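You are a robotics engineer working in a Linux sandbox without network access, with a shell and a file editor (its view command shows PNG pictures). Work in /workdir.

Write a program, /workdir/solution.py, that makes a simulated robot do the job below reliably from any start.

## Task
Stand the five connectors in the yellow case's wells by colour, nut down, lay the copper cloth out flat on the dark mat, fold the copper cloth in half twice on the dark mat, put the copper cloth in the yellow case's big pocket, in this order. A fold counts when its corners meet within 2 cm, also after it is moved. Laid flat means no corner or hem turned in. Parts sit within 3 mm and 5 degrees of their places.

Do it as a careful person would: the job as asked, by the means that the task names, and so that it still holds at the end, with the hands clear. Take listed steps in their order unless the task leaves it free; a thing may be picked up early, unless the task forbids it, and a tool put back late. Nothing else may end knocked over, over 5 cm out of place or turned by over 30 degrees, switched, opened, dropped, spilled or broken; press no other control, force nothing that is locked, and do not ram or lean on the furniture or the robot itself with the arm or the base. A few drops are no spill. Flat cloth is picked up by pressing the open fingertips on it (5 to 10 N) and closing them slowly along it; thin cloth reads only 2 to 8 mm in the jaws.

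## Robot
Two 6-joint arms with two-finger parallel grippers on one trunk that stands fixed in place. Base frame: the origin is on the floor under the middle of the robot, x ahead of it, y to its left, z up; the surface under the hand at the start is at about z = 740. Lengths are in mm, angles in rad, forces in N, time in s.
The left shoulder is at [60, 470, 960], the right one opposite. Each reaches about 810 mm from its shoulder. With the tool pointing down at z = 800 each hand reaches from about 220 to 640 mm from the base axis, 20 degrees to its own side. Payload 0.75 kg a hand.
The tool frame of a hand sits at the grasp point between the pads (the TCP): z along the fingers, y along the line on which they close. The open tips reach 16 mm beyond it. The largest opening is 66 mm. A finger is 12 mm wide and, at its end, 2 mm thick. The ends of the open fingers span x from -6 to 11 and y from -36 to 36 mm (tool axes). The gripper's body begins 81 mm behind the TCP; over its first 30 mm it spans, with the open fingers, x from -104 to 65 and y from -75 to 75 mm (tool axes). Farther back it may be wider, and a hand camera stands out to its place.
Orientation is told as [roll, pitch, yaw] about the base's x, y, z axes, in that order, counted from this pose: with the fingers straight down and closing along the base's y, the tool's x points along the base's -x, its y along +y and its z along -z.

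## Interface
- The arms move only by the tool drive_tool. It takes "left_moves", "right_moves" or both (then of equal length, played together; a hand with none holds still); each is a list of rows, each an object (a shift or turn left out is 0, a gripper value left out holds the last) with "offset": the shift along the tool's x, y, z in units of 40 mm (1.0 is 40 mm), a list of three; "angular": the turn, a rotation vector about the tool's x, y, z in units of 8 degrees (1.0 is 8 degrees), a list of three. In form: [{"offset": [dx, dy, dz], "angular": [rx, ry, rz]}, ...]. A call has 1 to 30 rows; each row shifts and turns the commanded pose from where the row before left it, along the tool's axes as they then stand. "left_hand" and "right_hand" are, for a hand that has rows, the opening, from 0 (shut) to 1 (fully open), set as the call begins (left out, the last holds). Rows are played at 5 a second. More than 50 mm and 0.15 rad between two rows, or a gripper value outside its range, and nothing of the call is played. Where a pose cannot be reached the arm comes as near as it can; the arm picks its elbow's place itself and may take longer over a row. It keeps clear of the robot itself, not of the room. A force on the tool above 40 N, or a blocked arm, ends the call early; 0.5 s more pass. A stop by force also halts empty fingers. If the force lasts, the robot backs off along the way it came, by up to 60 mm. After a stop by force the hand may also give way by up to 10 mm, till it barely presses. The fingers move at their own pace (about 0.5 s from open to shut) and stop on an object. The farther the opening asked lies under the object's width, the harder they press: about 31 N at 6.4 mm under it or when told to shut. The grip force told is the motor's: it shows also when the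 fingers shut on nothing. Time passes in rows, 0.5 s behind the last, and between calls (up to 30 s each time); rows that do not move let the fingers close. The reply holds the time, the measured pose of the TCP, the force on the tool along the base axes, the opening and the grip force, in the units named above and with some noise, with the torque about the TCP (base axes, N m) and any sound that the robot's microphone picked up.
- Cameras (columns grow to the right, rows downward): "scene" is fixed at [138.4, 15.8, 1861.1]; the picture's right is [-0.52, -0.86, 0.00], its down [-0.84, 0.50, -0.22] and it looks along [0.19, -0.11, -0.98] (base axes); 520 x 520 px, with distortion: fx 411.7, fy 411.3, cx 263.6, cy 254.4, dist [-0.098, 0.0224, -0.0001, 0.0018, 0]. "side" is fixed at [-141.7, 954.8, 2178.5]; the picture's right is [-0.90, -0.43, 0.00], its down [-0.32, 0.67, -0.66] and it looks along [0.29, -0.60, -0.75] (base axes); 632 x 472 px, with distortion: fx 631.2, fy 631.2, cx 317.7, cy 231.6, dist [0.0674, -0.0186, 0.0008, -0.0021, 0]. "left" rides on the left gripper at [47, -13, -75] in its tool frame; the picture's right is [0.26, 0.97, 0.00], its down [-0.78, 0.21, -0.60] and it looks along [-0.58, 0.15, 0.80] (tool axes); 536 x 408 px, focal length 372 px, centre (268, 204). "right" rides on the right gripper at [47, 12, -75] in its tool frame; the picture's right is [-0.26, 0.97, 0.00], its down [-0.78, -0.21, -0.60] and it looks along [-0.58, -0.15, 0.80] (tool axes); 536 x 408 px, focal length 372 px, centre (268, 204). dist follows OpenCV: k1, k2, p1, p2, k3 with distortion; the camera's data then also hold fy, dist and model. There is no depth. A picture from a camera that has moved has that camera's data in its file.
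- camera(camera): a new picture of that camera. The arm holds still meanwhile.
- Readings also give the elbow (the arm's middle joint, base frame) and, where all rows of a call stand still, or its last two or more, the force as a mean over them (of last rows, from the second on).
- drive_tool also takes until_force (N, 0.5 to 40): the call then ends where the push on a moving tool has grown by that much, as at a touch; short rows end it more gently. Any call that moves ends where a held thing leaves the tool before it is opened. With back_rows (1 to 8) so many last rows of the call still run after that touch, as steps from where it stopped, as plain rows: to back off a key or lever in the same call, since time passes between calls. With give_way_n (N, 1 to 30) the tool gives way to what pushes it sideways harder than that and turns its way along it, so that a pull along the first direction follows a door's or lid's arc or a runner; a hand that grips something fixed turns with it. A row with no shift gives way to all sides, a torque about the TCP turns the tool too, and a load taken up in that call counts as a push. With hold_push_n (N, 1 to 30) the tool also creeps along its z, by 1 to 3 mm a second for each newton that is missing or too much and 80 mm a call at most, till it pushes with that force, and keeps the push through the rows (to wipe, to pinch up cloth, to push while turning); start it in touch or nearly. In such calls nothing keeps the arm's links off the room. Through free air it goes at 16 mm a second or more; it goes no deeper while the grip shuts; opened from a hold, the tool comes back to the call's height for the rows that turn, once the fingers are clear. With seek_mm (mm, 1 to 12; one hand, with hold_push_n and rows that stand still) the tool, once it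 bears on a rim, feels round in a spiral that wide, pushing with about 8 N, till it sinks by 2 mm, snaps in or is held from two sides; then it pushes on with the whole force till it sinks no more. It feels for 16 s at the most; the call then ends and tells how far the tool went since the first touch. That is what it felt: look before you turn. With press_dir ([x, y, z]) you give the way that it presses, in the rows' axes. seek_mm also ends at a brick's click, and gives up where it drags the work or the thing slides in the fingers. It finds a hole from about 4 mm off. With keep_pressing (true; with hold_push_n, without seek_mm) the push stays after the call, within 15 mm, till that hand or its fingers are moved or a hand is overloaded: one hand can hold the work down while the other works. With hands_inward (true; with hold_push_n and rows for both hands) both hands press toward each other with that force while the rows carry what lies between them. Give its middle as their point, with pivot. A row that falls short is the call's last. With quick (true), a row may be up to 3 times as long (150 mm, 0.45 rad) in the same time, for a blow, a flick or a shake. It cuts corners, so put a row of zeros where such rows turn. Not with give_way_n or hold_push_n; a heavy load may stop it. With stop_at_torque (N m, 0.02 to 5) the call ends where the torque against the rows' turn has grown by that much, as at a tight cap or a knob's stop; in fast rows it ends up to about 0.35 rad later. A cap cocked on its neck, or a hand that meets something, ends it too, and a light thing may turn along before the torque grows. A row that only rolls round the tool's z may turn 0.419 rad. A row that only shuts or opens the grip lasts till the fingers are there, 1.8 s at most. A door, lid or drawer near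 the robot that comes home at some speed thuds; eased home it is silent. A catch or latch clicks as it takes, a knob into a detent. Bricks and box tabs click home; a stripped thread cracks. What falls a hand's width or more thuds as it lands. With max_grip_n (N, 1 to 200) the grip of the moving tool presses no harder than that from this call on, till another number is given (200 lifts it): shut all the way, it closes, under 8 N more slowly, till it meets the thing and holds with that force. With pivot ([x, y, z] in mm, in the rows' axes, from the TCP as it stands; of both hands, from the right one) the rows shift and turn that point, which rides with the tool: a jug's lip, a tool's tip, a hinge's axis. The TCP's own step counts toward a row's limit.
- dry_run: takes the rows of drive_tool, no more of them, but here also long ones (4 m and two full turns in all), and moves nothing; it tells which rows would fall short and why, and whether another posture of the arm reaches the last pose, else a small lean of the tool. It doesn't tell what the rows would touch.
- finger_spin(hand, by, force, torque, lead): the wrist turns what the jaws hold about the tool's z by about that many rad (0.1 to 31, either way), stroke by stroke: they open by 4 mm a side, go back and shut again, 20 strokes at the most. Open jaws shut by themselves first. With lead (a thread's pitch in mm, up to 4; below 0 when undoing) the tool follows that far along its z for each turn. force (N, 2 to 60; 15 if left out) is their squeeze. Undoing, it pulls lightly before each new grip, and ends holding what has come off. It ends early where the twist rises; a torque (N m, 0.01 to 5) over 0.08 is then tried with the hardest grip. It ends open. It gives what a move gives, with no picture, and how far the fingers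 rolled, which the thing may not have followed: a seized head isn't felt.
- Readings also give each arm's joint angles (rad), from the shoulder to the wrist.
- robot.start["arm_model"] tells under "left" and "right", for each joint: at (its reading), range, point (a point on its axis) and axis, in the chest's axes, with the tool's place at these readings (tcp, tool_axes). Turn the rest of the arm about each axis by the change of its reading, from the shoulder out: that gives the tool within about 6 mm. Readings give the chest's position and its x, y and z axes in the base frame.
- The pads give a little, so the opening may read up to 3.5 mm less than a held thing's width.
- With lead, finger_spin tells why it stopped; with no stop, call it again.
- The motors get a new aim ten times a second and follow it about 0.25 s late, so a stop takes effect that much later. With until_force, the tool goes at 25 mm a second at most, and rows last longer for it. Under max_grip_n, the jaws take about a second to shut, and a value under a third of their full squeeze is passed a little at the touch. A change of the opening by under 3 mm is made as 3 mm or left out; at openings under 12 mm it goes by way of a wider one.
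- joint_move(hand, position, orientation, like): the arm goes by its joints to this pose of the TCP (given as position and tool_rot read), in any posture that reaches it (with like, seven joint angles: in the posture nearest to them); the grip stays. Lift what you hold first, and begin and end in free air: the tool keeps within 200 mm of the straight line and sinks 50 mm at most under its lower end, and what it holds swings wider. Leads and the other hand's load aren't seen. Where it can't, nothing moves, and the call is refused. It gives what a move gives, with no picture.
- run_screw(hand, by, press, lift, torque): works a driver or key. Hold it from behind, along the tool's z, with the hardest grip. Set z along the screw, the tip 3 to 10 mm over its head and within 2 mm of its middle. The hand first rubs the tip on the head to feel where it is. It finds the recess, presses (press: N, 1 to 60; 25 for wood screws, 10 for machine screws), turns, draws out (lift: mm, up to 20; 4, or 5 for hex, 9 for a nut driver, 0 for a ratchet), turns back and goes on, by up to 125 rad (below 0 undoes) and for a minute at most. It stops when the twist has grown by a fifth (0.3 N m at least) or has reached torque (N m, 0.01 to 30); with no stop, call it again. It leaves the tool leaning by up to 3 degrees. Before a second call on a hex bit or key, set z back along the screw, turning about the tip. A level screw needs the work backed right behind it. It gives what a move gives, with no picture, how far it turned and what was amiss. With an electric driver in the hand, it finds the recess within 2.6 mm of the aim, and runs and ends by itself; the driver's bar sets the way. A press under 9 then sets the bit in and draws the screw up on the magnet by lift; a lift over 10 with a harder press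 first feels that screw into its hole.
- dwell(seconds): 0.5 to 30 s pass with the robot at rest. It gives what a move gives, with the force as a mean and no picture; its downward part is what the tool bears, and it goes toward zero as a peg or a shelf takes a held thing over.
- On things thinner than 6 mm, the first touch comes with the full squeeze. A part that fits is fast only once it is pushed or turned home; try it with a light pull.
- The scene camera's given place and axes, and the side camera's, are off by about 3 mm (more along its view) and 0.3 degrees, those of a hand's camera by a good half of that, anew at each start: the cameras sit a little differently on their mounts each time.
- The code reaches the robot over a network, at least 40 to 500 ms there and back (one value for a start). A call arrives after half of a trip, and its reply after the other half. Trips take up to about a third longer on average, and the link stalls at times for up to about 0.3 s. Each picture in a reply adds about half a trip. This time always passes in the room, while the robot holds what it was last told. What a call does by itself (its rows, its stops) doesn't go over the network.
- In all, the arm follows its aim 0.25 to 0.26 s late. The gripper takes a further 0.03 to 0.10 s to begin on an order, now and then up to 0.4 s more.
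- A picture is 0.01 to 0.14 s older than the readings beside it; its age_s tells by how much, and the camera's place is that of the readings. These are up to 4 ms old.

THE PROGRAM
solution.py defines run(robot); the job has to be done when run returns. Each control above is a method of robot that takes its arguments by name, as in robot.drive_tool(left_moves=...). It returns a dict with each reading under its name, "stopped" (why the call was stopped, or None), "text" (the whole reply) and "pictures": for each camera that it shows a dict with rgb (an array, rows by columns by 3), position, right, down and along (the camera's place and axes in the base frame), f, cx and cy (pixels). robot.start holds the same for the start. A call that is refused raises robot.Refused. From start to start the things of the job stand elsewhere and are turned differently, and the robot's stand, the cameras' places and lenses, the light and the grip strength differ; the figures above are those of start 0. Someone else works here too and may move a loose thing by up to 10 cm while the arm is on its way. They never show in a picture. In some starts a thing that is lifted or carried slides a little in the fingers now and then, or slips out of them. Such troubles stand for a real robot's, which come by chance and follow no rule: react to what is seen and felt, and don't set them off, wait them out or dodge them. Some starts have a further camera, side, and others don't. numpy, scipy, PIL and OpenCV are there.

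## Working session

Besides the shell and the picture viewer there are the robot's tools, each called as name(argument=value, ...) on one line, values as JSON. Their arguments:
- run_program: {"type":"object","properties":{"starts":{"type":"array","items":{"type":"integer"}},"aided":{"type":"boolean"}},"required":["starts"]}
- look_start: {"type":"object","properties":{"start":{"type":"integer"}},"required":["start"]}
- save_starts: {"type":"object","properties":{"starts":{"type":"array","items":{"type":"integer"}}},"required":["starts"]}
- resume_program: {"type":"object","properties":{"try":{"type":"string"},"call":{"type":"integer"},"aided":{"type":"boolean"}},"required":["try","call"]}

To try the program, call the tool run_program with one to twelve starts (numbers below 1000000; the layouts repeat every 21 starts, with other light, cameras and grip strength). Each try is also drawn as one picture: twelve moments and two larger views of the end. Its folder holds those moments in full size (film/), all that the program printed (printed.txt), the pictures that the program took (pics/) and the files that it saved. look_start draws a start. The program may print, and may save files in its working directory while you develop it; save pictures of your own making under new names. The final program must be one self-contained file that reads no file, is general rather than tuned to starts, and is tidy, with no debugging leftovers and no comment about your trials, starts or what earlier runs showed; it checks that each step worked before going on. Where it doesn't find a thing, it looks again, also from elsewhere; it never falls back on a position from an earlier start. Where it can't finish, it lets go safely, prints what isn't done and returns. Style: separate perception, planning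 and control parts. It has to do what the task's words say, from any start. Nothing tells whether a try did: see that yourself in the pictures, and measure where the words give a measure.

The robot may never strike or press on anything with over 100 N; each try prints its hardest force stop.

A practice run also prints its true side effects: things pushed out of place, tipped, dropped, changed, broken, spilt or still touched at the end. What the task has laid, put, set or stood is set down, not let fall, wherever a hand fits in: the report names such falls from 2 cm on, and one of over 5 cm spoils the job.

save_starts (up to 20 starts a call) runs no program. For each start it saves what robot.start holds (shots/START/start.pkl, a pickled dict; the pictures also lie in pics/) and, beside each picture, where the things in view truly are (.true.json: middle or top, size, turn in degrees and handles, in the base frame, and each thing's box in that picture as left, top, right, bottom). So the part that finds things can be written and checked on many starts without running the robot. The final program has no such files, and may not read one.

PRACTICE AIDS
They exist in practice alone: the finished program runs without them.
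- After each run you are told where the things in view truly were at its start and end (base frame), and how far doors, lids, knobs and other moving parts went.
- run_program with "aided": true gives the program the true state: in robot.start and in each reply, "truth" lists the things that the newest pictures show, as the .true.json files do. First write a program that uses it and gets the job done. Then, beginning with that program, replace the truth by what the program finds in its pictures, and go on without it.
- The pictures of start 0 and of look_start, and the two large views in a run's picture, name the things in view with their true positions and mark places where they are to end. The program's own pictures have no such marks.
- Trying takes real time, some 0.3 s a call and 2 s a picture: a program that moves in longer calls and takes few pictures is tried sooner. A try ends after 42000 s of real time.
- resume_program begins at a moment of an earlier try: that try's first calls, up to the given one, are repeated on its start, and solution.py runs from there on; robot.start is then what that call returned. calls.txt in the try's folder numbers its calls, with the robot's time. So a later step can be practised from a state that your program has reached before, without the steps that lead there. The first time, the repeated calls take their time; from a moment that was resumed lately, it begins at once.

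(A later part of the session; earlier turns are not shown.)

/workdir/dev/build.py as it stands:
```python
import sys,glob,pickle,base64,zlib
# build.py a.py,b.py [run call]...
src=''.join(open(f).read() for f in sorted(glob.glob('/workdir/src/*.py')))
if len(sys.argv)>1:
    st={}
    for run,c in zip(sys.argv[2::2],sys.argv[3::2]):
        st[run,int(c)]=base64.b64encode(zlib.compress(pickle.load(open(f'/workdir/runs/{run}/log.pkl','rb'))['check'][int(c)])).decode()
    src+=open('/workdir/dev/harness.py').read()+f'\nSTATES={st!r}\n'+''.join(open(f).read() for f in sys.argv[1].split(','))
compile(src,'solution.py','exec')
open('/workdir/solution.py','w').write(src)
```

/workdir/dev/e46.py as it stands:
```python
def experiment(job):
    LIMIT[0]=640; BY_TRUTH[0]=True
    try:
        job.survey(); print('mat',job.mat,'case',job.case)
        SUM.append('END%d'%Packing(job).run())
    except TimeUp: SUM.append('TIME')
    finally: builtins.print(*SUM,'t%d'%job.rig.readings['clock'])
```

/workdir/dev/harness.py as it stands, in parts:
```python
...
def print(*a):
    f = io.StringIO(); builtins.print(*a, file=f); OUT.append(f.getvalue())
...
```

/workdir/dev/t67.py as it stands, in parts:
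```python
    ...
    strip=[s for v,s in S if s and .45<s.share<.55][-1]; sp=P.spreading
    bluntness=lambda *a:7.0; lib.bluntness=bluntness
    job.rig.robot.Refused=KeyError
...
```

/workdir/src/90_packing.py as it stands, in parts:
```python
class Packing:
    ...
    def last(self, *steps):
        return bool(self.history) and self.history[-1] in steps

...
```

run_program(starts=[120,121,122,123,124,125,126,127,128,129,130,131], aided=true)

```text
start 120: the program ran to its end; ended at 216 s after 124 calls; force stops 0; side effects: shield cloth is still touched; picture: runs/063_start120/film.png
truly, at the start (base frame, mm): red attenuator middle [328.0, -551.0, 768.0], turned 80.0 degrees; orange attenuator middle [241.0, -596.0, 768.0], turned 32.0 degrees; blue attenuator middle [259.0, -270.0, 768.0], turned 103.0 degrees; white finned load middle [235.0, -507.0, 769.0], turned -177.0 degrees; green stub aerial middle [228.0, -436.0, 780.0], turned -93.0 degrees; copper cloth middle [465.0, 301.0, 760.0], its own corners [[540.0, 359.0, 752.0], [464.0, 313.0, 741.0], [378.0, 220.0, 741.0], [533.0, 325.0, 741.0]], 19% lying open; dark mat top [430.0, -30.0, 742.0], turned -90.0 degrees; yellow case's big pocket top [465.0, -375.0, 744.0], turned -90.0 degrees; yellow case middle [435.0, -375.0, 757.0], turned -90.0 degrees
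truly, at the end (base frame, mm): red attenuator middle [328.0, -551.0, 768.0], turned 80.0 degrees; orange attenuator middle [241.0, -596.0, 768.0], turned 32.0 degrees; blue attenuator middle [259.0, -270.0, 768.0], turned 103.0 degrees; white finned load middle [235.0, -507.0, 769.0], turned -177.0 degrees; green stub aerial middle [228.0, -436.0, 780.0], turned -93.0 degrees; copper cloth middle [422.0, -6.0, 743.0], its own corners [[263.0, -171.0, 743.0], [576.0, -145.0, 753.0], [582.0, 158.0, 743.0], [267.0, 142.0, 749.0]], 98% lying open; dark mat top [430.0, -30.0, 742.0], turned -90.0 degrees; yellow case's big pocket top [465.0, -375.0, 744.0], turned -90.0 degrees; yellow case middle [435.0, -375.0, 757.0], turned -90.0 degrees; leaflet middle [748.0, -94.0, 873.0], turned -90.0 degrees
19 O D 33 S 43 L 98 B t216
EXCEPTION

start 121: the program ran to its end; ended at 247 s after 126 calls; force stops 0; side effects: shield cloth is still touched; picture: runs/063_start121/film.png
truly, at the start (base frame, mm): red attenuator middle [294.0, -476.0, 768.0], turned -116.0 degrees; orange attenuator middle [305.0, -538.0, 768.0], turned 105.0 degrees; blue attenuator middle [309.0, -394.0, 768.0], turned 91.0 degrees; white finned load middle [421.0, -603.0, 769.0], turned -90.0 degrees; green stub aerial middle [362.0, -641.0, 780.0], turned 141.0 degrees; copper cloth middle [434.0, 265.0, 760.0], its own corners [[520.0, 311.0, 750.0], [436.0, 270.0, 741.0], [339.0, 178.0, 741.0], [493.0, 279.0, 748.0]], 19% lying open; dark mat top [480.0, -80.0, 742.0], turned -90.0 degrees; yellow case's big pocket top [515.0, -425.0, 744.0], turned -90.0 degrees; yellow case middle [485.0, -425.0, 757.0], turned -90.0 degrees
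truly, at the end (base frame, mm): red attenuator middle [294.0, -476.0, 768.0], turned -116.0 degrees; orange attenuator middle [305.0, -538.0, 768.0], turned 105.0 degrees; blue attenuator middle [309.0, -394.0, 768.0], turned 91.0 degrees; white finned load middle [421.0, -603.0, 769.0], turned -90.0 degrees; green stub aerial middle [362.0, -641.0, 780.0], turned 141.0 degrees; copper cloth middle [440.0, -45.0, 744.0], its own corners [[282.0, -210.0, 750.0], [601.0, -193.0, 743.0], [599.0, 121.0, 747.0], [297.0, 81.0, 743.0]], 97% lying open; dark mat top [480.0, -80.0, 742.0], turned -90.0 degrees; yellow case's big pocket top [515.0, -425.0, 744.0], turned -90.0 degrees; yellow case middle [485.0, -425.0, 757.0], turned -90.0 degrees; leaflet middle [831.0, -146.0, 873.0], turned -87.0 degrees
19 O D 47 D 42 S 42 L 97 B t247
EXCEPTION

start 122: the program ran to its end; ended at 299 s after 188 calls; force stops 0; side effects: shield cloth is still touched; picture: runs/063_start122/film.png
truly, at the start (base frame, mm): red attenuator middle [238.0, -486.0, 768.0], turned 147.0 degrees; orange attenuator middle [244.0, -547.0, 768.0], turned 110.0 degrees; blue attenuator middle [258.0, -327.0, 768.0], turned -118.0 degrees; white finned load middle [318.0, -577.0, 769.0], turned -95.0 degrees; green stub aerial middle [233.0, -383.0, 780.0], turned -77.0 degrees; copper cloth middle [446.0, 259.0, 759.0], its own corners [[481.0, 358.0, 755.0], [448.0, 268.0, 741.0], [406.0, 142.0, 741.0], [494.0, 313.0, 741.0]], 19% lying open; dark mat top [430.0, -80.0, 742.0], turned -90.0 degrees; yellow case's big pocket top [465.0, -425.0, 744.0], turned -90.0 degrees; yellow case middle [435.0, -425.0, 757.0], turned -90.0 degrees
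truly, at the end (base frame, mm): red attenuator middle [238.0, -486.0, 768.0], turned 147.0 degrees; orange attenuator middle [244.0, -547.0, 768.0], turned 110.0 degrees; blue attenuator middle [258.0, -327.0, 768.0], turned -118.0 degrees; white finned load middle [318.0, -577.0, 769.0], turned -95.0 degrees; green stub aerial middle [233.0, -383.0, 780.0], turned -77.0 degrees; copper cloth middle [422.0, -66.0, 744.0], its own corners [[582.0, -233.0, 745.0], [270.0, -211.0, 754.0], [266.0, 85.0, 757.0], [584.0, 85.0, 743.0]], 99% lying open; dark mat top [430.0, -80.0, 742.0], turned -90.0 degrees; yellow case's big pocket top [465.0, -425.0, 744.0], turned -90.0 degrees; leaflet middle [789.0, -127.0, 873.0], turned -92.0 degrees; yellow case middle [435.0, -425.0, 757.0], turned -90.0 degrees
19 O D 37 S 32 L 86 A L 99 B t298
EXCEPTION

start 123: the program ran to its end; ended at 350 s after 195 calls; force stops 0; side effects: shield cloth is still touched; picture: runs/063_start123/film.png
truly, at the start (base frame, mm): red attenuator middle [328.0, -505.0, 768.0], turned 9.0 degrees; orange attenuator middle [275.0, -492.0, 768.0], turned 2.0 degrees; blue attenuator middle [241.0, -216.0, 768.0], turned -95.0 degrees; white finned load middle [422.0, -517.0, 769.0], turned 180.0 degrees; green stub aerial middle [250.0, -301.0, 780.0], turned 69.0 degrees; copper cloth middle [376.0, 340.0, 760.0], its own corners [[441.0, 421.0, 741.0], [361.0, 351.0, 741.0], [284.0, 285.0, 741.0], [455.0, 352.0, 741.0]], 21% lying open; dark mat top [430.0, 20.0, 742.0], turned -90.0 degrees; yellow case's big pocket top [465.0, -325.0, 744.0], turned -90.0 degrees; yellow case middle [435.0, -325.0, 757.0], turned -90.0 degrees; leaflet middle [772.0, -65.0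, 873.0], turned -89.0 degrees
truly, at the end (base frame, mm): red attenuator middle [328.0, -505.0, 768.0], turned 9.0 degrees; orange attenuator middle [275.0, -492.0, 768.0], turned 2.0 degrees; blue attenuator middle [241.0, -216.0, 768.0], turned -95.0 degrees; white finned load middle [422.0, -517.0, 769.0], turned 180.0 degrees; green stub aerial middle [250.0, -301.0, 780.0], turned 69.0 degrees; copper cloth middle [413.0, 46.0, 744.0], its own corners [[244.0, 198.0, 743.0], [267.0, -99.0, 753.0], [581.0, -111.0, 745.0], [554.0, 200.0, 754.0]], 96% lying open; dark mat top [430.0, 20.0, 742.0], turned -90.0 degrees; leaflet middle [772.0, -65.0, 873.0], turned -89.0 degrees; yellow case middle [435.0, -325.0, 757.0], turned -90.0 degrees
21 O D 45 D 35 S 52 L 92 A L 97 B t349
EXCEPTION

start 124: the program ran to its end; ended at 216 s after 122 calls; force stops 0; side effects: shield cloth is still touched; picture: runs/063_start124/film.png
truly, at the start (base frame, mm): red attenuator middle [233.0, -478.0, 768.0], turned 39.0 degrees; orange attenuator middle [247.0, -398.0, 768.0], turned -79.0 degrees; blue attenuator middle [223.0, -313.0, 768.0], turned -94.0 degrees; white finned load middle [384.0, -555.0, 769.0], turned 66.0 degrees; green stub aerial middle [242.0, -560.0, 780.0], turned 35.0 degrees; copper cloth middle [353.0, 261.0, 761.0], its own corners [[437.0, 315.0, 753.0], [353.0, 275.0, 741.0], [264.0, 173.0, 743.0], [426.0, 274.0, 741.0]], 18% lying open; dark mat top [430.0, -30.0, 742.0], turned -90.0 degrees; yellow case's big pocket top [465.0, -375.0, 744.0], turned -90.0 degrees; yellow case middle [435.0, -375.0, 757.0], turned -90.0 degrees
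truly, at the end (base frame, mm): red attenuator middle [233.0, -478.0, 768.0], turned 39.0 degrees; orange attenuator middle [247.0, -398.0, 768.0], turned -79.0 degrees; blue attenuator middle [223.0, -313.0, 768.0], turned -94.0 degrees; white finned load middle [384.0, -555.0, 769.0], turned 66.0 degrees; green stub aerial middle [242.0, -560.0, 780.0], turned 35.0 degrees; copper cloth middle [421.0, -5.0, 743.0], its own corners [[260.0, -167.0, 750.0], [261.0, 154.0, 749.0], [589.0, 158.0, 743.0], [565.0, -158.0, 758.0]], 98% lying open; dark mat top [430.0, -30.0, 742.0], turned -90.0 degrees; yellow case's big pocket top [465.0, -375.0, 744.0], turned -90.0 degrees; yellow case middle [435.0, -375.0, 757.0], turned -90.0 degrees; leaflet middle [809.0, -110.0, 873.0], turned -89.0 degrees
18 O D 49 S 49 L 97 B t215
EXCEPTION

start 125: the program ran to its end; ended at 369 s after 217 calls; force stops 0; side effects: shield cloth is still touched; picture: runs/063_start125/film.png
truly, at the start (base frame, mm): red attenuator middle [308.0, -556.0, 768.0], turned 43.0 degrees; orange attenuator middle [227.0, -360.0, 768.0], turned -122.0 degrees; blue attenuator middle [222.0, -280.0, 768.0], turned -91.0 degrees; white finned load middle [254.0, -453.0, 769.0], turned -92.0 degrees; green stub aerial middle [261.0, -313.0, 780.0], turned 127.0 degrees; copper cloth middle [410.0, 294.0, 760.0], its own corners [[468.0, 370.0, 744.0], [405.0, 307.0, 741.0], [325.0, 206.0, 741.0], [484.0, 346.0, 741.0]], 21% lying open; dark mat top [430.0, -30.0, 742.0], turned -90.0 degrees; yellow case's big pocket top [465.0, -375.0, 744.0], turned -90.0 degrees; yellow case middle [435.0, -375.0, 757.0], turned -90.0 degrees
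truly, at the end (base frame, mm): red attenuator middle [308.0, -556.0, 768.0], turned 43.0 degrees; orange attenuator middle [227.0, -360.0, 768.0], turned -122.0 degrees; blue attenuator middle [222.0, -280.0, 768.0], turned -91.0 degrees; white finned load middle [254.0, -453.0, 769.0], turned -92.0 degrees; green stub aerial middle [261.0, -313.0, 780.0], turned 127.0 degrees; copper cloth middle [426.0, -13.0, 743.0], its own corners [[586.0, -175.0, 750.0], [263.0, -168.0, 743.0], [269.0, 148.0, 749.0], [590.0, 143.0, 743.0]], 100% lying open; dark mat top [430.0, -30.0, 742.0], turned -90.0 degrees; yellow case's big pocket top [465.0, -375.0, 744.0], turned -90.0 degrees; leaflet middle [772.0, -190.0, 873.0], turned -93.0 degrees; yellow case middle [435.0, -375.0, 757.0], turned -90.0 degrees
21 O D 40 S 46 L ! 33 O D 51 S 56 L 92 A L 100 B t368
EXCEPTION

start 126: the program ran to its end; ended at 332 s after 208 calls; force stops 0; side effects: shield cloth is still touched; picture: runs/063_start126/film.png
truly, at the start (base frame, mm): red attenuator middle [313.0, -581.0, 768.0], turned -94.0 degrees; orange attenuator middle [222.0, -409.0, 768.0], turned -172.0 degrees; blue attenuator middle [226.0, -301.0, 768.0], turned -99.0 degrees; white finned load middle [252.0, -523.0, 769.0], turned -159.0 degrees; green stub aerial middle [259.0, -344.0, 780.0], turned -52.0 degrees; copper cloth middle [429.0, 303.0, 762.0], its own corners [[524.0, 330.0, 741.0], [429.0, 302.0, 741.0], [327.0, 242.0, 741.0], [506.0, 333.0, 760.0]], 19% lying open; dark mat top [430.0, -30.0, 742.0], turned -90.0 degrees; yellow case's big pocket top [465.0, -375.0, 744.0], turned -90.0 degrees; yellow case middle [435.0, -375.0, 757.0], turned -90.0 degrees
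truly, at the end (base frame, mm): red attenuator middle [313.0, -581.0, 768.0], turned -94.0 degrees; orange attenuator middle [222.0, -409.0, 768.0], turned -172.0 degrees; blue attenuator middle [226.0, -301.0, 768.0], turned -99.0 degrees; white finned load middle [252.0, -523.0, 769.0], turned -159.0 degrees; green stub aerial middle [259.0, -344.0, 780.0], turned -52.0 degrees; copper cloth middle [421.0, -5.0, 744.0], its own corners [[264.0, -169.0, 743.0], [576.0, -149.0, 755.0], [578.0, 156.0, 755.0], [264.0, 137.0, 754.0]], 97% lying open; dark mat top [430.0, -30.0, 742.0], turned -90.0 degrees; yellow case's big pocket top [465.0, -375.0, 744.0], turned -90.0 degrees; leaflet middle [777.0, 18.0, 873.0], turned -97.0 degrees; yellow case middle [435.0, -375.0, 757.0], turned -90.0 degrees
19 O D 44 D 35 D 42 S 48 L 97 B t332
EXCEPTION

start 127: the program ran to its end; ended at 261 s after 120 calls; force stops 0; side effects: shield cloth is still touched; picture: runs/063_start127/film.png
truly, at the start (base frame, mm): red attenuator middle [255.0, -479.0, 768.0], turned -88.0 degrees; orange attenuator middle [253.0, -360.0, 768.0], turned -36.0 degrees; blue attenuator middle [227.0, -282.0, 768.0], turned -95.0 degrees; white finned load middle [350.0, -569.0, 769.0], turned 108.0 degrees; green stub aerial middle [292.0, -560.0, 780.0], turned -145.0 degrees; copper cloth middle [443.0, 336.0, 757.0], its own corners [[533.0, 379.0, 741.0], [437.0, 352.0, 741.0], [334.0, 273.0, 741.0], [510.0, 322.0, 741.0]], 21% lying open; dark mat top [430.0, -30.0, 742.0], turned -90.0 degrees; yellow case's big pocket top [465.0, -375.0, 744.0], turned -90.0 degrees; yellow case middle [435.0, -375.0, 757.0], turned -90.0 degrees
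truly, at the end (base frame, mm): red attenuator middle [255.0, -479.0, 768.0], turned -88.0 degrees; orange attenuator middle [253.0, -360.0, 768.0], turned -36.0 degrees; blue attenuator middle [227.0, -282.0, 768.0], turned -95.0 degrees; white finned load middle [350.0, -569.0, 769.0], turned 108.0 degrees; green stub aerial middle [292.0, -560.0, 780.0], turned -145.0 degrees; copper cloth middle [427.0, -13.0, 743.0], its own corners [[264.0, -172.0, 747.0], [583.0, -168.0, 743.0], [592.0, 148.0, 748.0], [272.0, 140.0, 743.0]], 100% lying open; dark mat top [430.0, -30.0, 742.0], turned -90.0 degrees; yellow case's big pocket top [465.0, -375.0, 744.0], turned -90.0 degrees; yellow case middle [435.0, -375.0, 757.0], turned -90.0 degrees; leaflet middle [803.0, -68.0, 873.0], turned -94.0 degrees
21 O D 36 S 44 L 100 B t261
EXCEPTION

start 128: the program ran to its end; ended at 306 s after 169 calls; force stops 0; side effects: shield cloth is still touched; picture: runs/063_start128/film.png
truly, at the start (base frame, mm): red attenuator middle [251.0, -373.0, 768.0], turned -73.0 degrees; orange attenuator middle [253.0, -451.0, 768.0], turned -97.0 degrees; blue attenuator middle [244.0, -270.0, 768.0], turned -95.0 degrees; white finned load middle [333.0, -562.0, 769.0], turned 32.0 degrees; green stub aerial middle [237.0, -318.0, 780.0], turned 74.0 degrees; copper cloth middle [402.0, 297.0, 759.0], its own corners [[458.0, 384.0, 741.0], [398.0, 311.0, 741.0], [334.0, 197.0, 741.0], [466.0, 361.0, 741.0]], 23% lying open; dark mat top [430.0, -30.0, 742.0], turned -90.0 degrees; yellow case's big pocket top [465.0, -375.0, 744.0], turned -90.0 degrees; yellow case middle [435.0, -375.0, 757.0], turned -90.0 degrees
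truly, at the end (base frame, mm): red attenuator middle [251.0, -373.0, 768.0], turned -73.0 degrees; orange attenuator middle [253.0, -451.0, 768.0], turned -97.0 degrees; blue attenuator middle [244.0, -270.0, 768.0], turned -95.0 degrees; white finned load middle [333.0, -562.0, 769.0], turned 32.0 degrees; green stub aerial middle [237.0, -318.0, 780.0], turned 74.0 degrees; copper cloth middle [409.0, -23.0, 744.0], its own corners [[561.0, -189.0, 750.0], [251.0, -172.0, 755.0], [256.0, 136.0, 754.0], [567.0, 122.0, 748.0]], 96% lying open; dark mat top [430.0, -30.0, 742.0], turned -90.0 degrees; yellow case's big pocket top [465.0, -375.0, 744.0], turned -90.0 degrees; yellow case middle [435.0, -375.0, 757.0], turned -90.0 degrees; leaflet middle [789.0, 21.0, 873.0], turned -94.0 degrees
23 O D 38 S 40 L 91 A L 96 B t306
EXCEPTION

start 129: the program ran to its end; ended at 445 s after 211 calls; force stops 0; side effects: shield cloth is still touched; picture: runs/063_start129/film.png
truly, at the start (base frame, mm): red attenuator middle [417.0, -635.0, 768.0], turned -1.0 degrees; orange attenuator middle [291.0, -512.0, 768.0], turned -87.0 degrees; blue attenuator middle [296.0, -447.0, 768.0], turned 178.0 degrees; white finned load middle [381.0, -587.0, 769.0], turned -72.0 degrees; green stub aerial middle [304.0, -318.0, 780.0], turned 170.0 degrees; copper cloth middle [471.0, 295.0, 761.0], its own corners [[546.0, 360.0, 749.0], [461.0, 302.0, 741.0], [380.0, 218.0, 741.0], [530.0, 288.0, 752.0]], 17% lying open; dark mat top [480.0, -80.0, 742.0], turned -90.0 degrees; yellow case's big pocket top [515.0, -425.0, 744.0], turned -90.0 degrees; yellow case middle [485.0, -425.0, 757.0], turned -90.0 degrees
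truly, at the end (base frame, mm): red attenuator middle [417.0, -635.0, 768.0], turned -1.0 degrees; orange attenuator middle [291.0, -512.0, 768.0], turned -87.0 degrees; blue attenuator middle [296.0, -447.0, 768.0], turned 178.0 degrees; white finned load middle [381.0, -587.0, 769.0], turned -72.0 degrees; green stub aerial middle [304.0, -318.0, 780.0], turned 170.0 degrees; copper cloth middle [440.0, -57.0, 744.0], its own corners [[599.0, 107.0, 750.0], [598.0, -208.0, 753.0], [280.0, -218.0, 743.0], [288.0, 86.0, 751.0]], 100% lying open; dark mat top [480.0, -80.0, 742.0], turned -90.0 degrees; yellow case's big pocket top [515.0, -425.0, 744.0], turned -90.0 degrees; yellow case middle [485.0, -425.0, 757.0], turned -90.0 degrees; leaflet middle [821.0, -62.0, 873.0], turned -95.0 degrees
17 O D 41 D 41 D 52 S 50 L 93 A L 100 A L 100 B t445
EXCEPTION

start 130: the program ran to its end; ended at 358 s after 213 calls; force stops 0; side effects: shield cloth is still touched; picture: runs/063_start130/film.png
truly, at the start (base frame, mm): red attenuator middle [281.0, -480.0, 768.0], turned -136.0 degrees; orange attenuator middle [445.0, -532.0, 768.0], turned -56.0 degrees; blue attenuator middle [289.0, -280.0, 768.0], turned -80.0 degrees; white finned load middle [378.0, -529.0, 769.0], turned -111.0 degrees; green stub aerial middle [286.0, -369.0, 780.0], turned -108.0 degrees; copper cloth middle [451.0, 274.0, 759.0], its own corners [[503.0, 358.0, 750.0], [448.0, 287.0, 741.0], [364.0, 184.0, 741.0], [534.0, 336.0, 741.0]], 24% lying open; dark mat top [480.0, -30.0, 742.0], turned -90.0 degrees; yellow case's big pocket top [515.0, -375.0, 744.0], turned -90.0 degrees; yellow case middle [485.0, -375.0, 757.0], turned -90.0 degrees
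truly, at the end (base frame, mm): red attenuator middle [281.0, -480.0, 768.0], turned -136.0 degrees; orange attenuator middle [445.0, -532.0, 768.0], turned -56.0 degrees; blue attenuator middle [289.0, -280.0, 768.0], turned -80.0 degrees; white finned load middle [378.0, -529.0, 769.0], turned -111.0 degrees; green stub aerial middle [286.0, -369.0, 780.0], turned -108.0 degrees; copper cloth middle [441.0, -6.0, 743.0], its own corners [[284.0, -168.0, 754.0], [604.0, -159.0, 743.0], [601.0, 155.0, 750.0], [289.0, 141.0, 753.0]], 100% lying open; dark mat top [480.0, -30.0, 742.0], turned -90.0 degrees; yellow case's big pocket top [515.0, -375.0, 744.0], turned -90.0 degrees; yellow case middle [485.0, -375.0, 757.0], turned -90.0 degrees; leaflet middle [829.0, -73.0, 873.0], turned -101.0 degrees
24 O D 31 S 42 L 99 A L 96 A L 100 B t358
EXCEPTION

start 131: the program ran to its end; ended at 238 s after 121 calls; force stops 0; side effects: shield cloth is still touched; picture: runs/063_start131/film.png
truly, at the start (base frame, mm): red attenuator middle [241.0, -361.0, 768.0], turned -16.0 degrees; orange attenuator middle [259.0, -409.0, 768.0], turned -100.0 degrees; blue attenuator middle [241.0, -274.0, 768.0], turned -85.0 degrees; white finned load middle [241.0, -494.0, 769.0], turned 85.0 degrees; green stub aerial middle [238.0, -315.0, 780.0], turned -85.0 degrees; copper cloth middle [439.0, 307.0, 761.0], its own corners [[519.0, 359.0, 741.0], [435.0, 323.0, 741.0], [351.0, 230.0, 741.0], [489.0, 298.0, 741.0]], 19% lying open; dark mat top [430.0, -30.0, 742.0], turned -90.0 degrees; yellow case's big pocket top [465.0, -375.0, 744.0], turned -90.0 degrees; yellow case middle [435.0, -375.0, 757.0], turned -90.0 degrees
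truly, at the end (base frame, mm): red attenuator middle [241.0, -361.0, 768.0], turned -16.0 degrees; orange attenuator middle [259.0, -409.0, 768.0], turned -100.0 degrees; blue attenuator middle [241.0, -274.0, 768.0], turned -85.0 degrees; white finned load middle [241.0, -494.0, 769.0], turned 85.0 degrees; green stub aerial middle [238.0, -315.0, 780.0], turned -85.0 degrees; copper cloth middle [424.0, -7.0, 744.0], its own corners [[268.0, -172.0, 743.0], [586.0, -151.0, 752.0], [579.0, 162.0, 745.0], [273.0, 127.0, 743.0]], 97% lying open; dark mat top [430.0, -30.0, 742.0], turned -90.0 degrees; yellow case's big pocket top [465.0, -375.0, 744.0], turned -90.0 degrees; yellow case middle [435.0, -375.0, 757.0], turned -90.0 degrees; leaflet middle [751.0, -135.0, 873.0], turned -89.0 degrees
19 O D 35 S 45 L 96 B t238
EXCEPTION
```

```bash
cd /workdir/runs; tail -22 063_start120/log.txt | grep -v text: | cut -c1-200; tail -3 063_start124/log.txt; grep -h -B1 -A0 Error 063*/log.txt | sort | uniq -c
```

```text
   took {l:Tip([343,41],174,f4)}
[102] LAY_BY_EDGE t=162
[113] SHAPE 1.023/0.98 true [[266,-171,743],[576,-145,753],[582,158,743],[267,142,749]]
      frame [[264,-178],[590,-165],[592,154],[263,148]] [326,319,329,326] ['Tip([274,136],133,f15)', 'Tip([583,-157],-46,f11)']
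[113] SMOOTH t=193 
   [116] BLUNT 2.0 [592,154] short 4 z 0 sides [303,315]
   [116] BLUNT 9.0 [590,-165] short 24 z 10 sides [303,311]
   [120] BLUNT 9.0 [263,148] short 7 z 6 sides [313,315]
   [120] BLUNT 1.6 [264,-178] short 6 z 0 sides [311,313]
Traceback (most recent call last):
  File "solution.py", line 2549, in run
    experiment(job)
  File "solution.py", line 2690, in experiment
    SUM.append('END%d'%Packing(job).run())
  File "solution.py", line 2473, in run
    step(shape)
  File "solution.py", line 2577, in g
    try: r=f(self,*a,**k)
  File "solution.py", line 2224, in smooth
    ways_in = [self.UNHOOK] * (tips[hand].flaw > HOOKED) + [[(depths[hand], 15), (depths[hand], 0)]]
TypeError: can't multiply sequence by non-int of type 'numpy.bool'

    ways_in = [self.UNHOOK] * (tips[hand].flaw > HOOKED) + [[(depths[hand], 15), (depths[hand], 0)]]
TypeError: can't multiply sequence by non-int of type 'numpy.bool'

     12     ways_in = [self.UNHOOK] * (tips[hand].flaw > HOOKED) + [[(depths[hand], 15), (depths[hand], 0)]]
     11 --
     12 TypeError: can't multiply sequence by non-int of type 'numpy.bool'
```

```bash
cd /workdir/dev; sed -i 's/\[self.UNHOOK\] \* (tips\[hand\].flaw > HOOKED)/[self.UNHOOK] * int(tips[hand].flaw > HOOKED)/' ../src/80_cloth.py; sed -i 's/lambda \*a:7.0/lambda *a:np.float64(7.0)/' t67.py; cat > t72.py <<'E'
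import sys,glob,re,json,numpy as np
def C(m):
    r=re.findall(r'\[\[[-\d,\[\]]*\]\]',m); return np.array(json.loads(r[-1])) if r else None
N=np.linalg.norm
for run in sorted(sum([glob.glob(f'/workdir/runs/{b}_*') for b in sys.argv[1].split(',')],[])):
    L=[l for l in open(run+'/log.txt') if 'text:' not in l]; H={0:'',1:'',2:'',3:''}; last=None
    for l in L:
        if ' SHAPE ' in l: last=C(l)
        if 'LAY_AGAIN' in l: H={k:v+'|' for k,v in H.items()}
        if ' gaps ' in l and C(l) is not None:
            c=C(l); g=json.loads(re.findall(r'gaps (\[.*?\])',l)[0]); at=np.array(re.findall(r"'\[(-?\d+),(-?\d+),(-?\d+)\]",l),float)
            for p,gap in zip(at,g):
                d=N(c[:,:2]-p[:2],axis=1); k=d.argmin(); H[k]+=' (g%.1f d%.0f z%.0f)'%(gap,d[k],c[k,2]-744-p[2])
        if ' BLUNT ' in l:
            xy=np.array(json.loads(re.findall(r'(\[-?\d+,-?\d+\])',l)[0])); k=N(last[:,:2]-xy,axis=1).argmin()
            H[k]+=' => %s%s b%s s%s z%s'%('NF'[int(xy[0]>430)],'RL'[int(xy[1]>0)],*re.findall(r'BLUNT (\S+) .*short (\S+) z (\S+)',l)[0])
        if 'Traceback' in l or 'STROKED' in l: break
    for k in H: print(run[-3:],k,H[k])
E
python3 t72.py 063
```

```text
120 0  (g1.4 d5 z0) => NR b1.6 s6 z0
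120 1  => FR b9.0 s24 z10
120 2  (g1.9 d12 z12) => FL b2.0 s4 z0
120 3  (g2.4 d7 z10) => NL b9.0 s7 z6
121 0  (g1.7 d3 z2) => NR b0.8 s7 z7
121 1  (g2.0 d9 z-5) => FR b0.6 s-0 z0
121 2  (g1.7 d6 z-1) => FL b0.7 s4 z4
121 3  => NL b21.1 s38 z0
122 0  (g1.8 d1 z23)| => FR b0.5 s3 z2
122 1 | (g2.6 d1 z1) => NR b14.0 s17 z11
122 2  (g1.8 d7 z11)| (g0.0 d16 z-3) (g0.0 d20 z-2) (g3.6 d11 z-2) => NL b5.9 s14 z14
122 3  (g2.3 d38 z-2)| => FL b7.6 s9 z0
123 0  (g0.5 d29 z-3) (g2.5 d18 z19)| (g1.8 d4 z21) => NL b1.7 s-0 z0
123 1 | (g2.5 d10 z7) => NR b12.0 s22 z10
123 2  (g1.8 d66 z-3) (g3.8 d13 z12)| => FR b0.4 s8 z6
123 3  (g2.5 d4 z-3)| => FL b3.0 s12 z11
124 0  (g1.7 d6 z6) => NR b2.6 s2 z10
124 1  => NL b0.6 s-2 z6
124 2  (g1.7 d3 z-1) => FL b0.0 s-0 z0
124 3  (g2.1 d8 z-3) => FR b4.0 s19 z15
125 0  (g1.1 d2 z9) (g1.9 d7 z0)| => FR b1.0 s5 z7
125 1 | (g1.9 d2 z29) => NR b0.7 s2 z0
125 2  (g1.5 d9 z12) (g1.5 d6 z11)| (g1.9 d4 z-3) => NL b2.8 s5 z6
125 3  (g2.2 d5 z12) (g1.9 d17 z25)| => FL b0.6 s4 z0
126 0  (g1.6 d26 z-1) (g2.1 d2 z0) => NR b4.6 s3 z0
126 1  => FR b1.2 s12 z12
126 2  (g0.0 d48 z-4) (g2.1 d46 z-4) (g0.0 d22 z-2) (g1.6 d1 z-3) => FL b1.0 s11 z12
126 3  (g2.0 d4 z15) => NL b7.9 s13 z11
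127 0  (g1.7 d11 z16) => NR b2.7 s3 z6
127 1  => FR b0.4 s9 z0
127 2  (g1.7 d14 z15) => FL b0.8 s3 z5
127 3  (g1.7 d3 z-1) => NL b11.2 s6 z0
128 0  (g0.0 d19 z13) (g2.9 d5 z4)| => FR b0.5 s4 z6
128 1 | (g1.8 d11 z16) => NR b4.8 s2 z12
128 2  (g1.8 d7 z12)| (g1.8 d6 z-3) => NL b5.3 s7 z11
128 3  (g2.5 d5 z5)| => FL b7.5 s15 z5
129 0  (g1.6 d4 z13)| (g1.8 d1 z6)| => FL b0.5 s8 z7
129 1 | (g2.1 d5 z12)| => FR b1.7 s13 z10
129 2  (g8.6 d22 z-4) (g1.8 d2 z11)|| (g1.8 d3 z17) => NR b0.7 s2 z0
129 3  (g1.6 d3 z-1)|| (g2.3 d4 z5) => NL b12.5 s18 z8
130 0  (g0.0 d2 z-2) (g0.0 d4 z-2) (g9.0 d9 z19)|| (g1.9 d7 z-3) => NR b1.5 s7 z10
130 1 | (g2.6 d8 z-2)| => FR b5.6 s12 z0
130 2  (g1.9 d17 z11)| (g2.6 d4 z2)| => FL b0.7 s5 z7
130 3  (g1.9 d3 z9)|| (g1.9 d6 z0) => NL b9.8 s12 z10
131 0  (g1.6 d7 z16) => NR b2.3 s5 z4
131 1  => FR b0.5 s5 z9
131 2  (g1.6 d7 z11) => FL b0.9 s2 z2
131 3  (g2.2 d13 z-2) => NL b17.1 s27 z0
```

```bash
cd /workdir/dev; python3 t67.py 2>&1 | tail -4; python3 build.py c7.py,c8.py,e46.py; python3 lint.py | tail -5
```

```text
core [389.5  72.5] [320.89 141.24]
core [376.   14.5] [303.08  79.89]
core [ 402.7 -104. ] [320.18 -39.94]
core [344.5 229.3] [330.67 370.85]
unused local shift over
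unused local half halve
unused local middle halve
attrs? set()
long lines 16 of 2497
```

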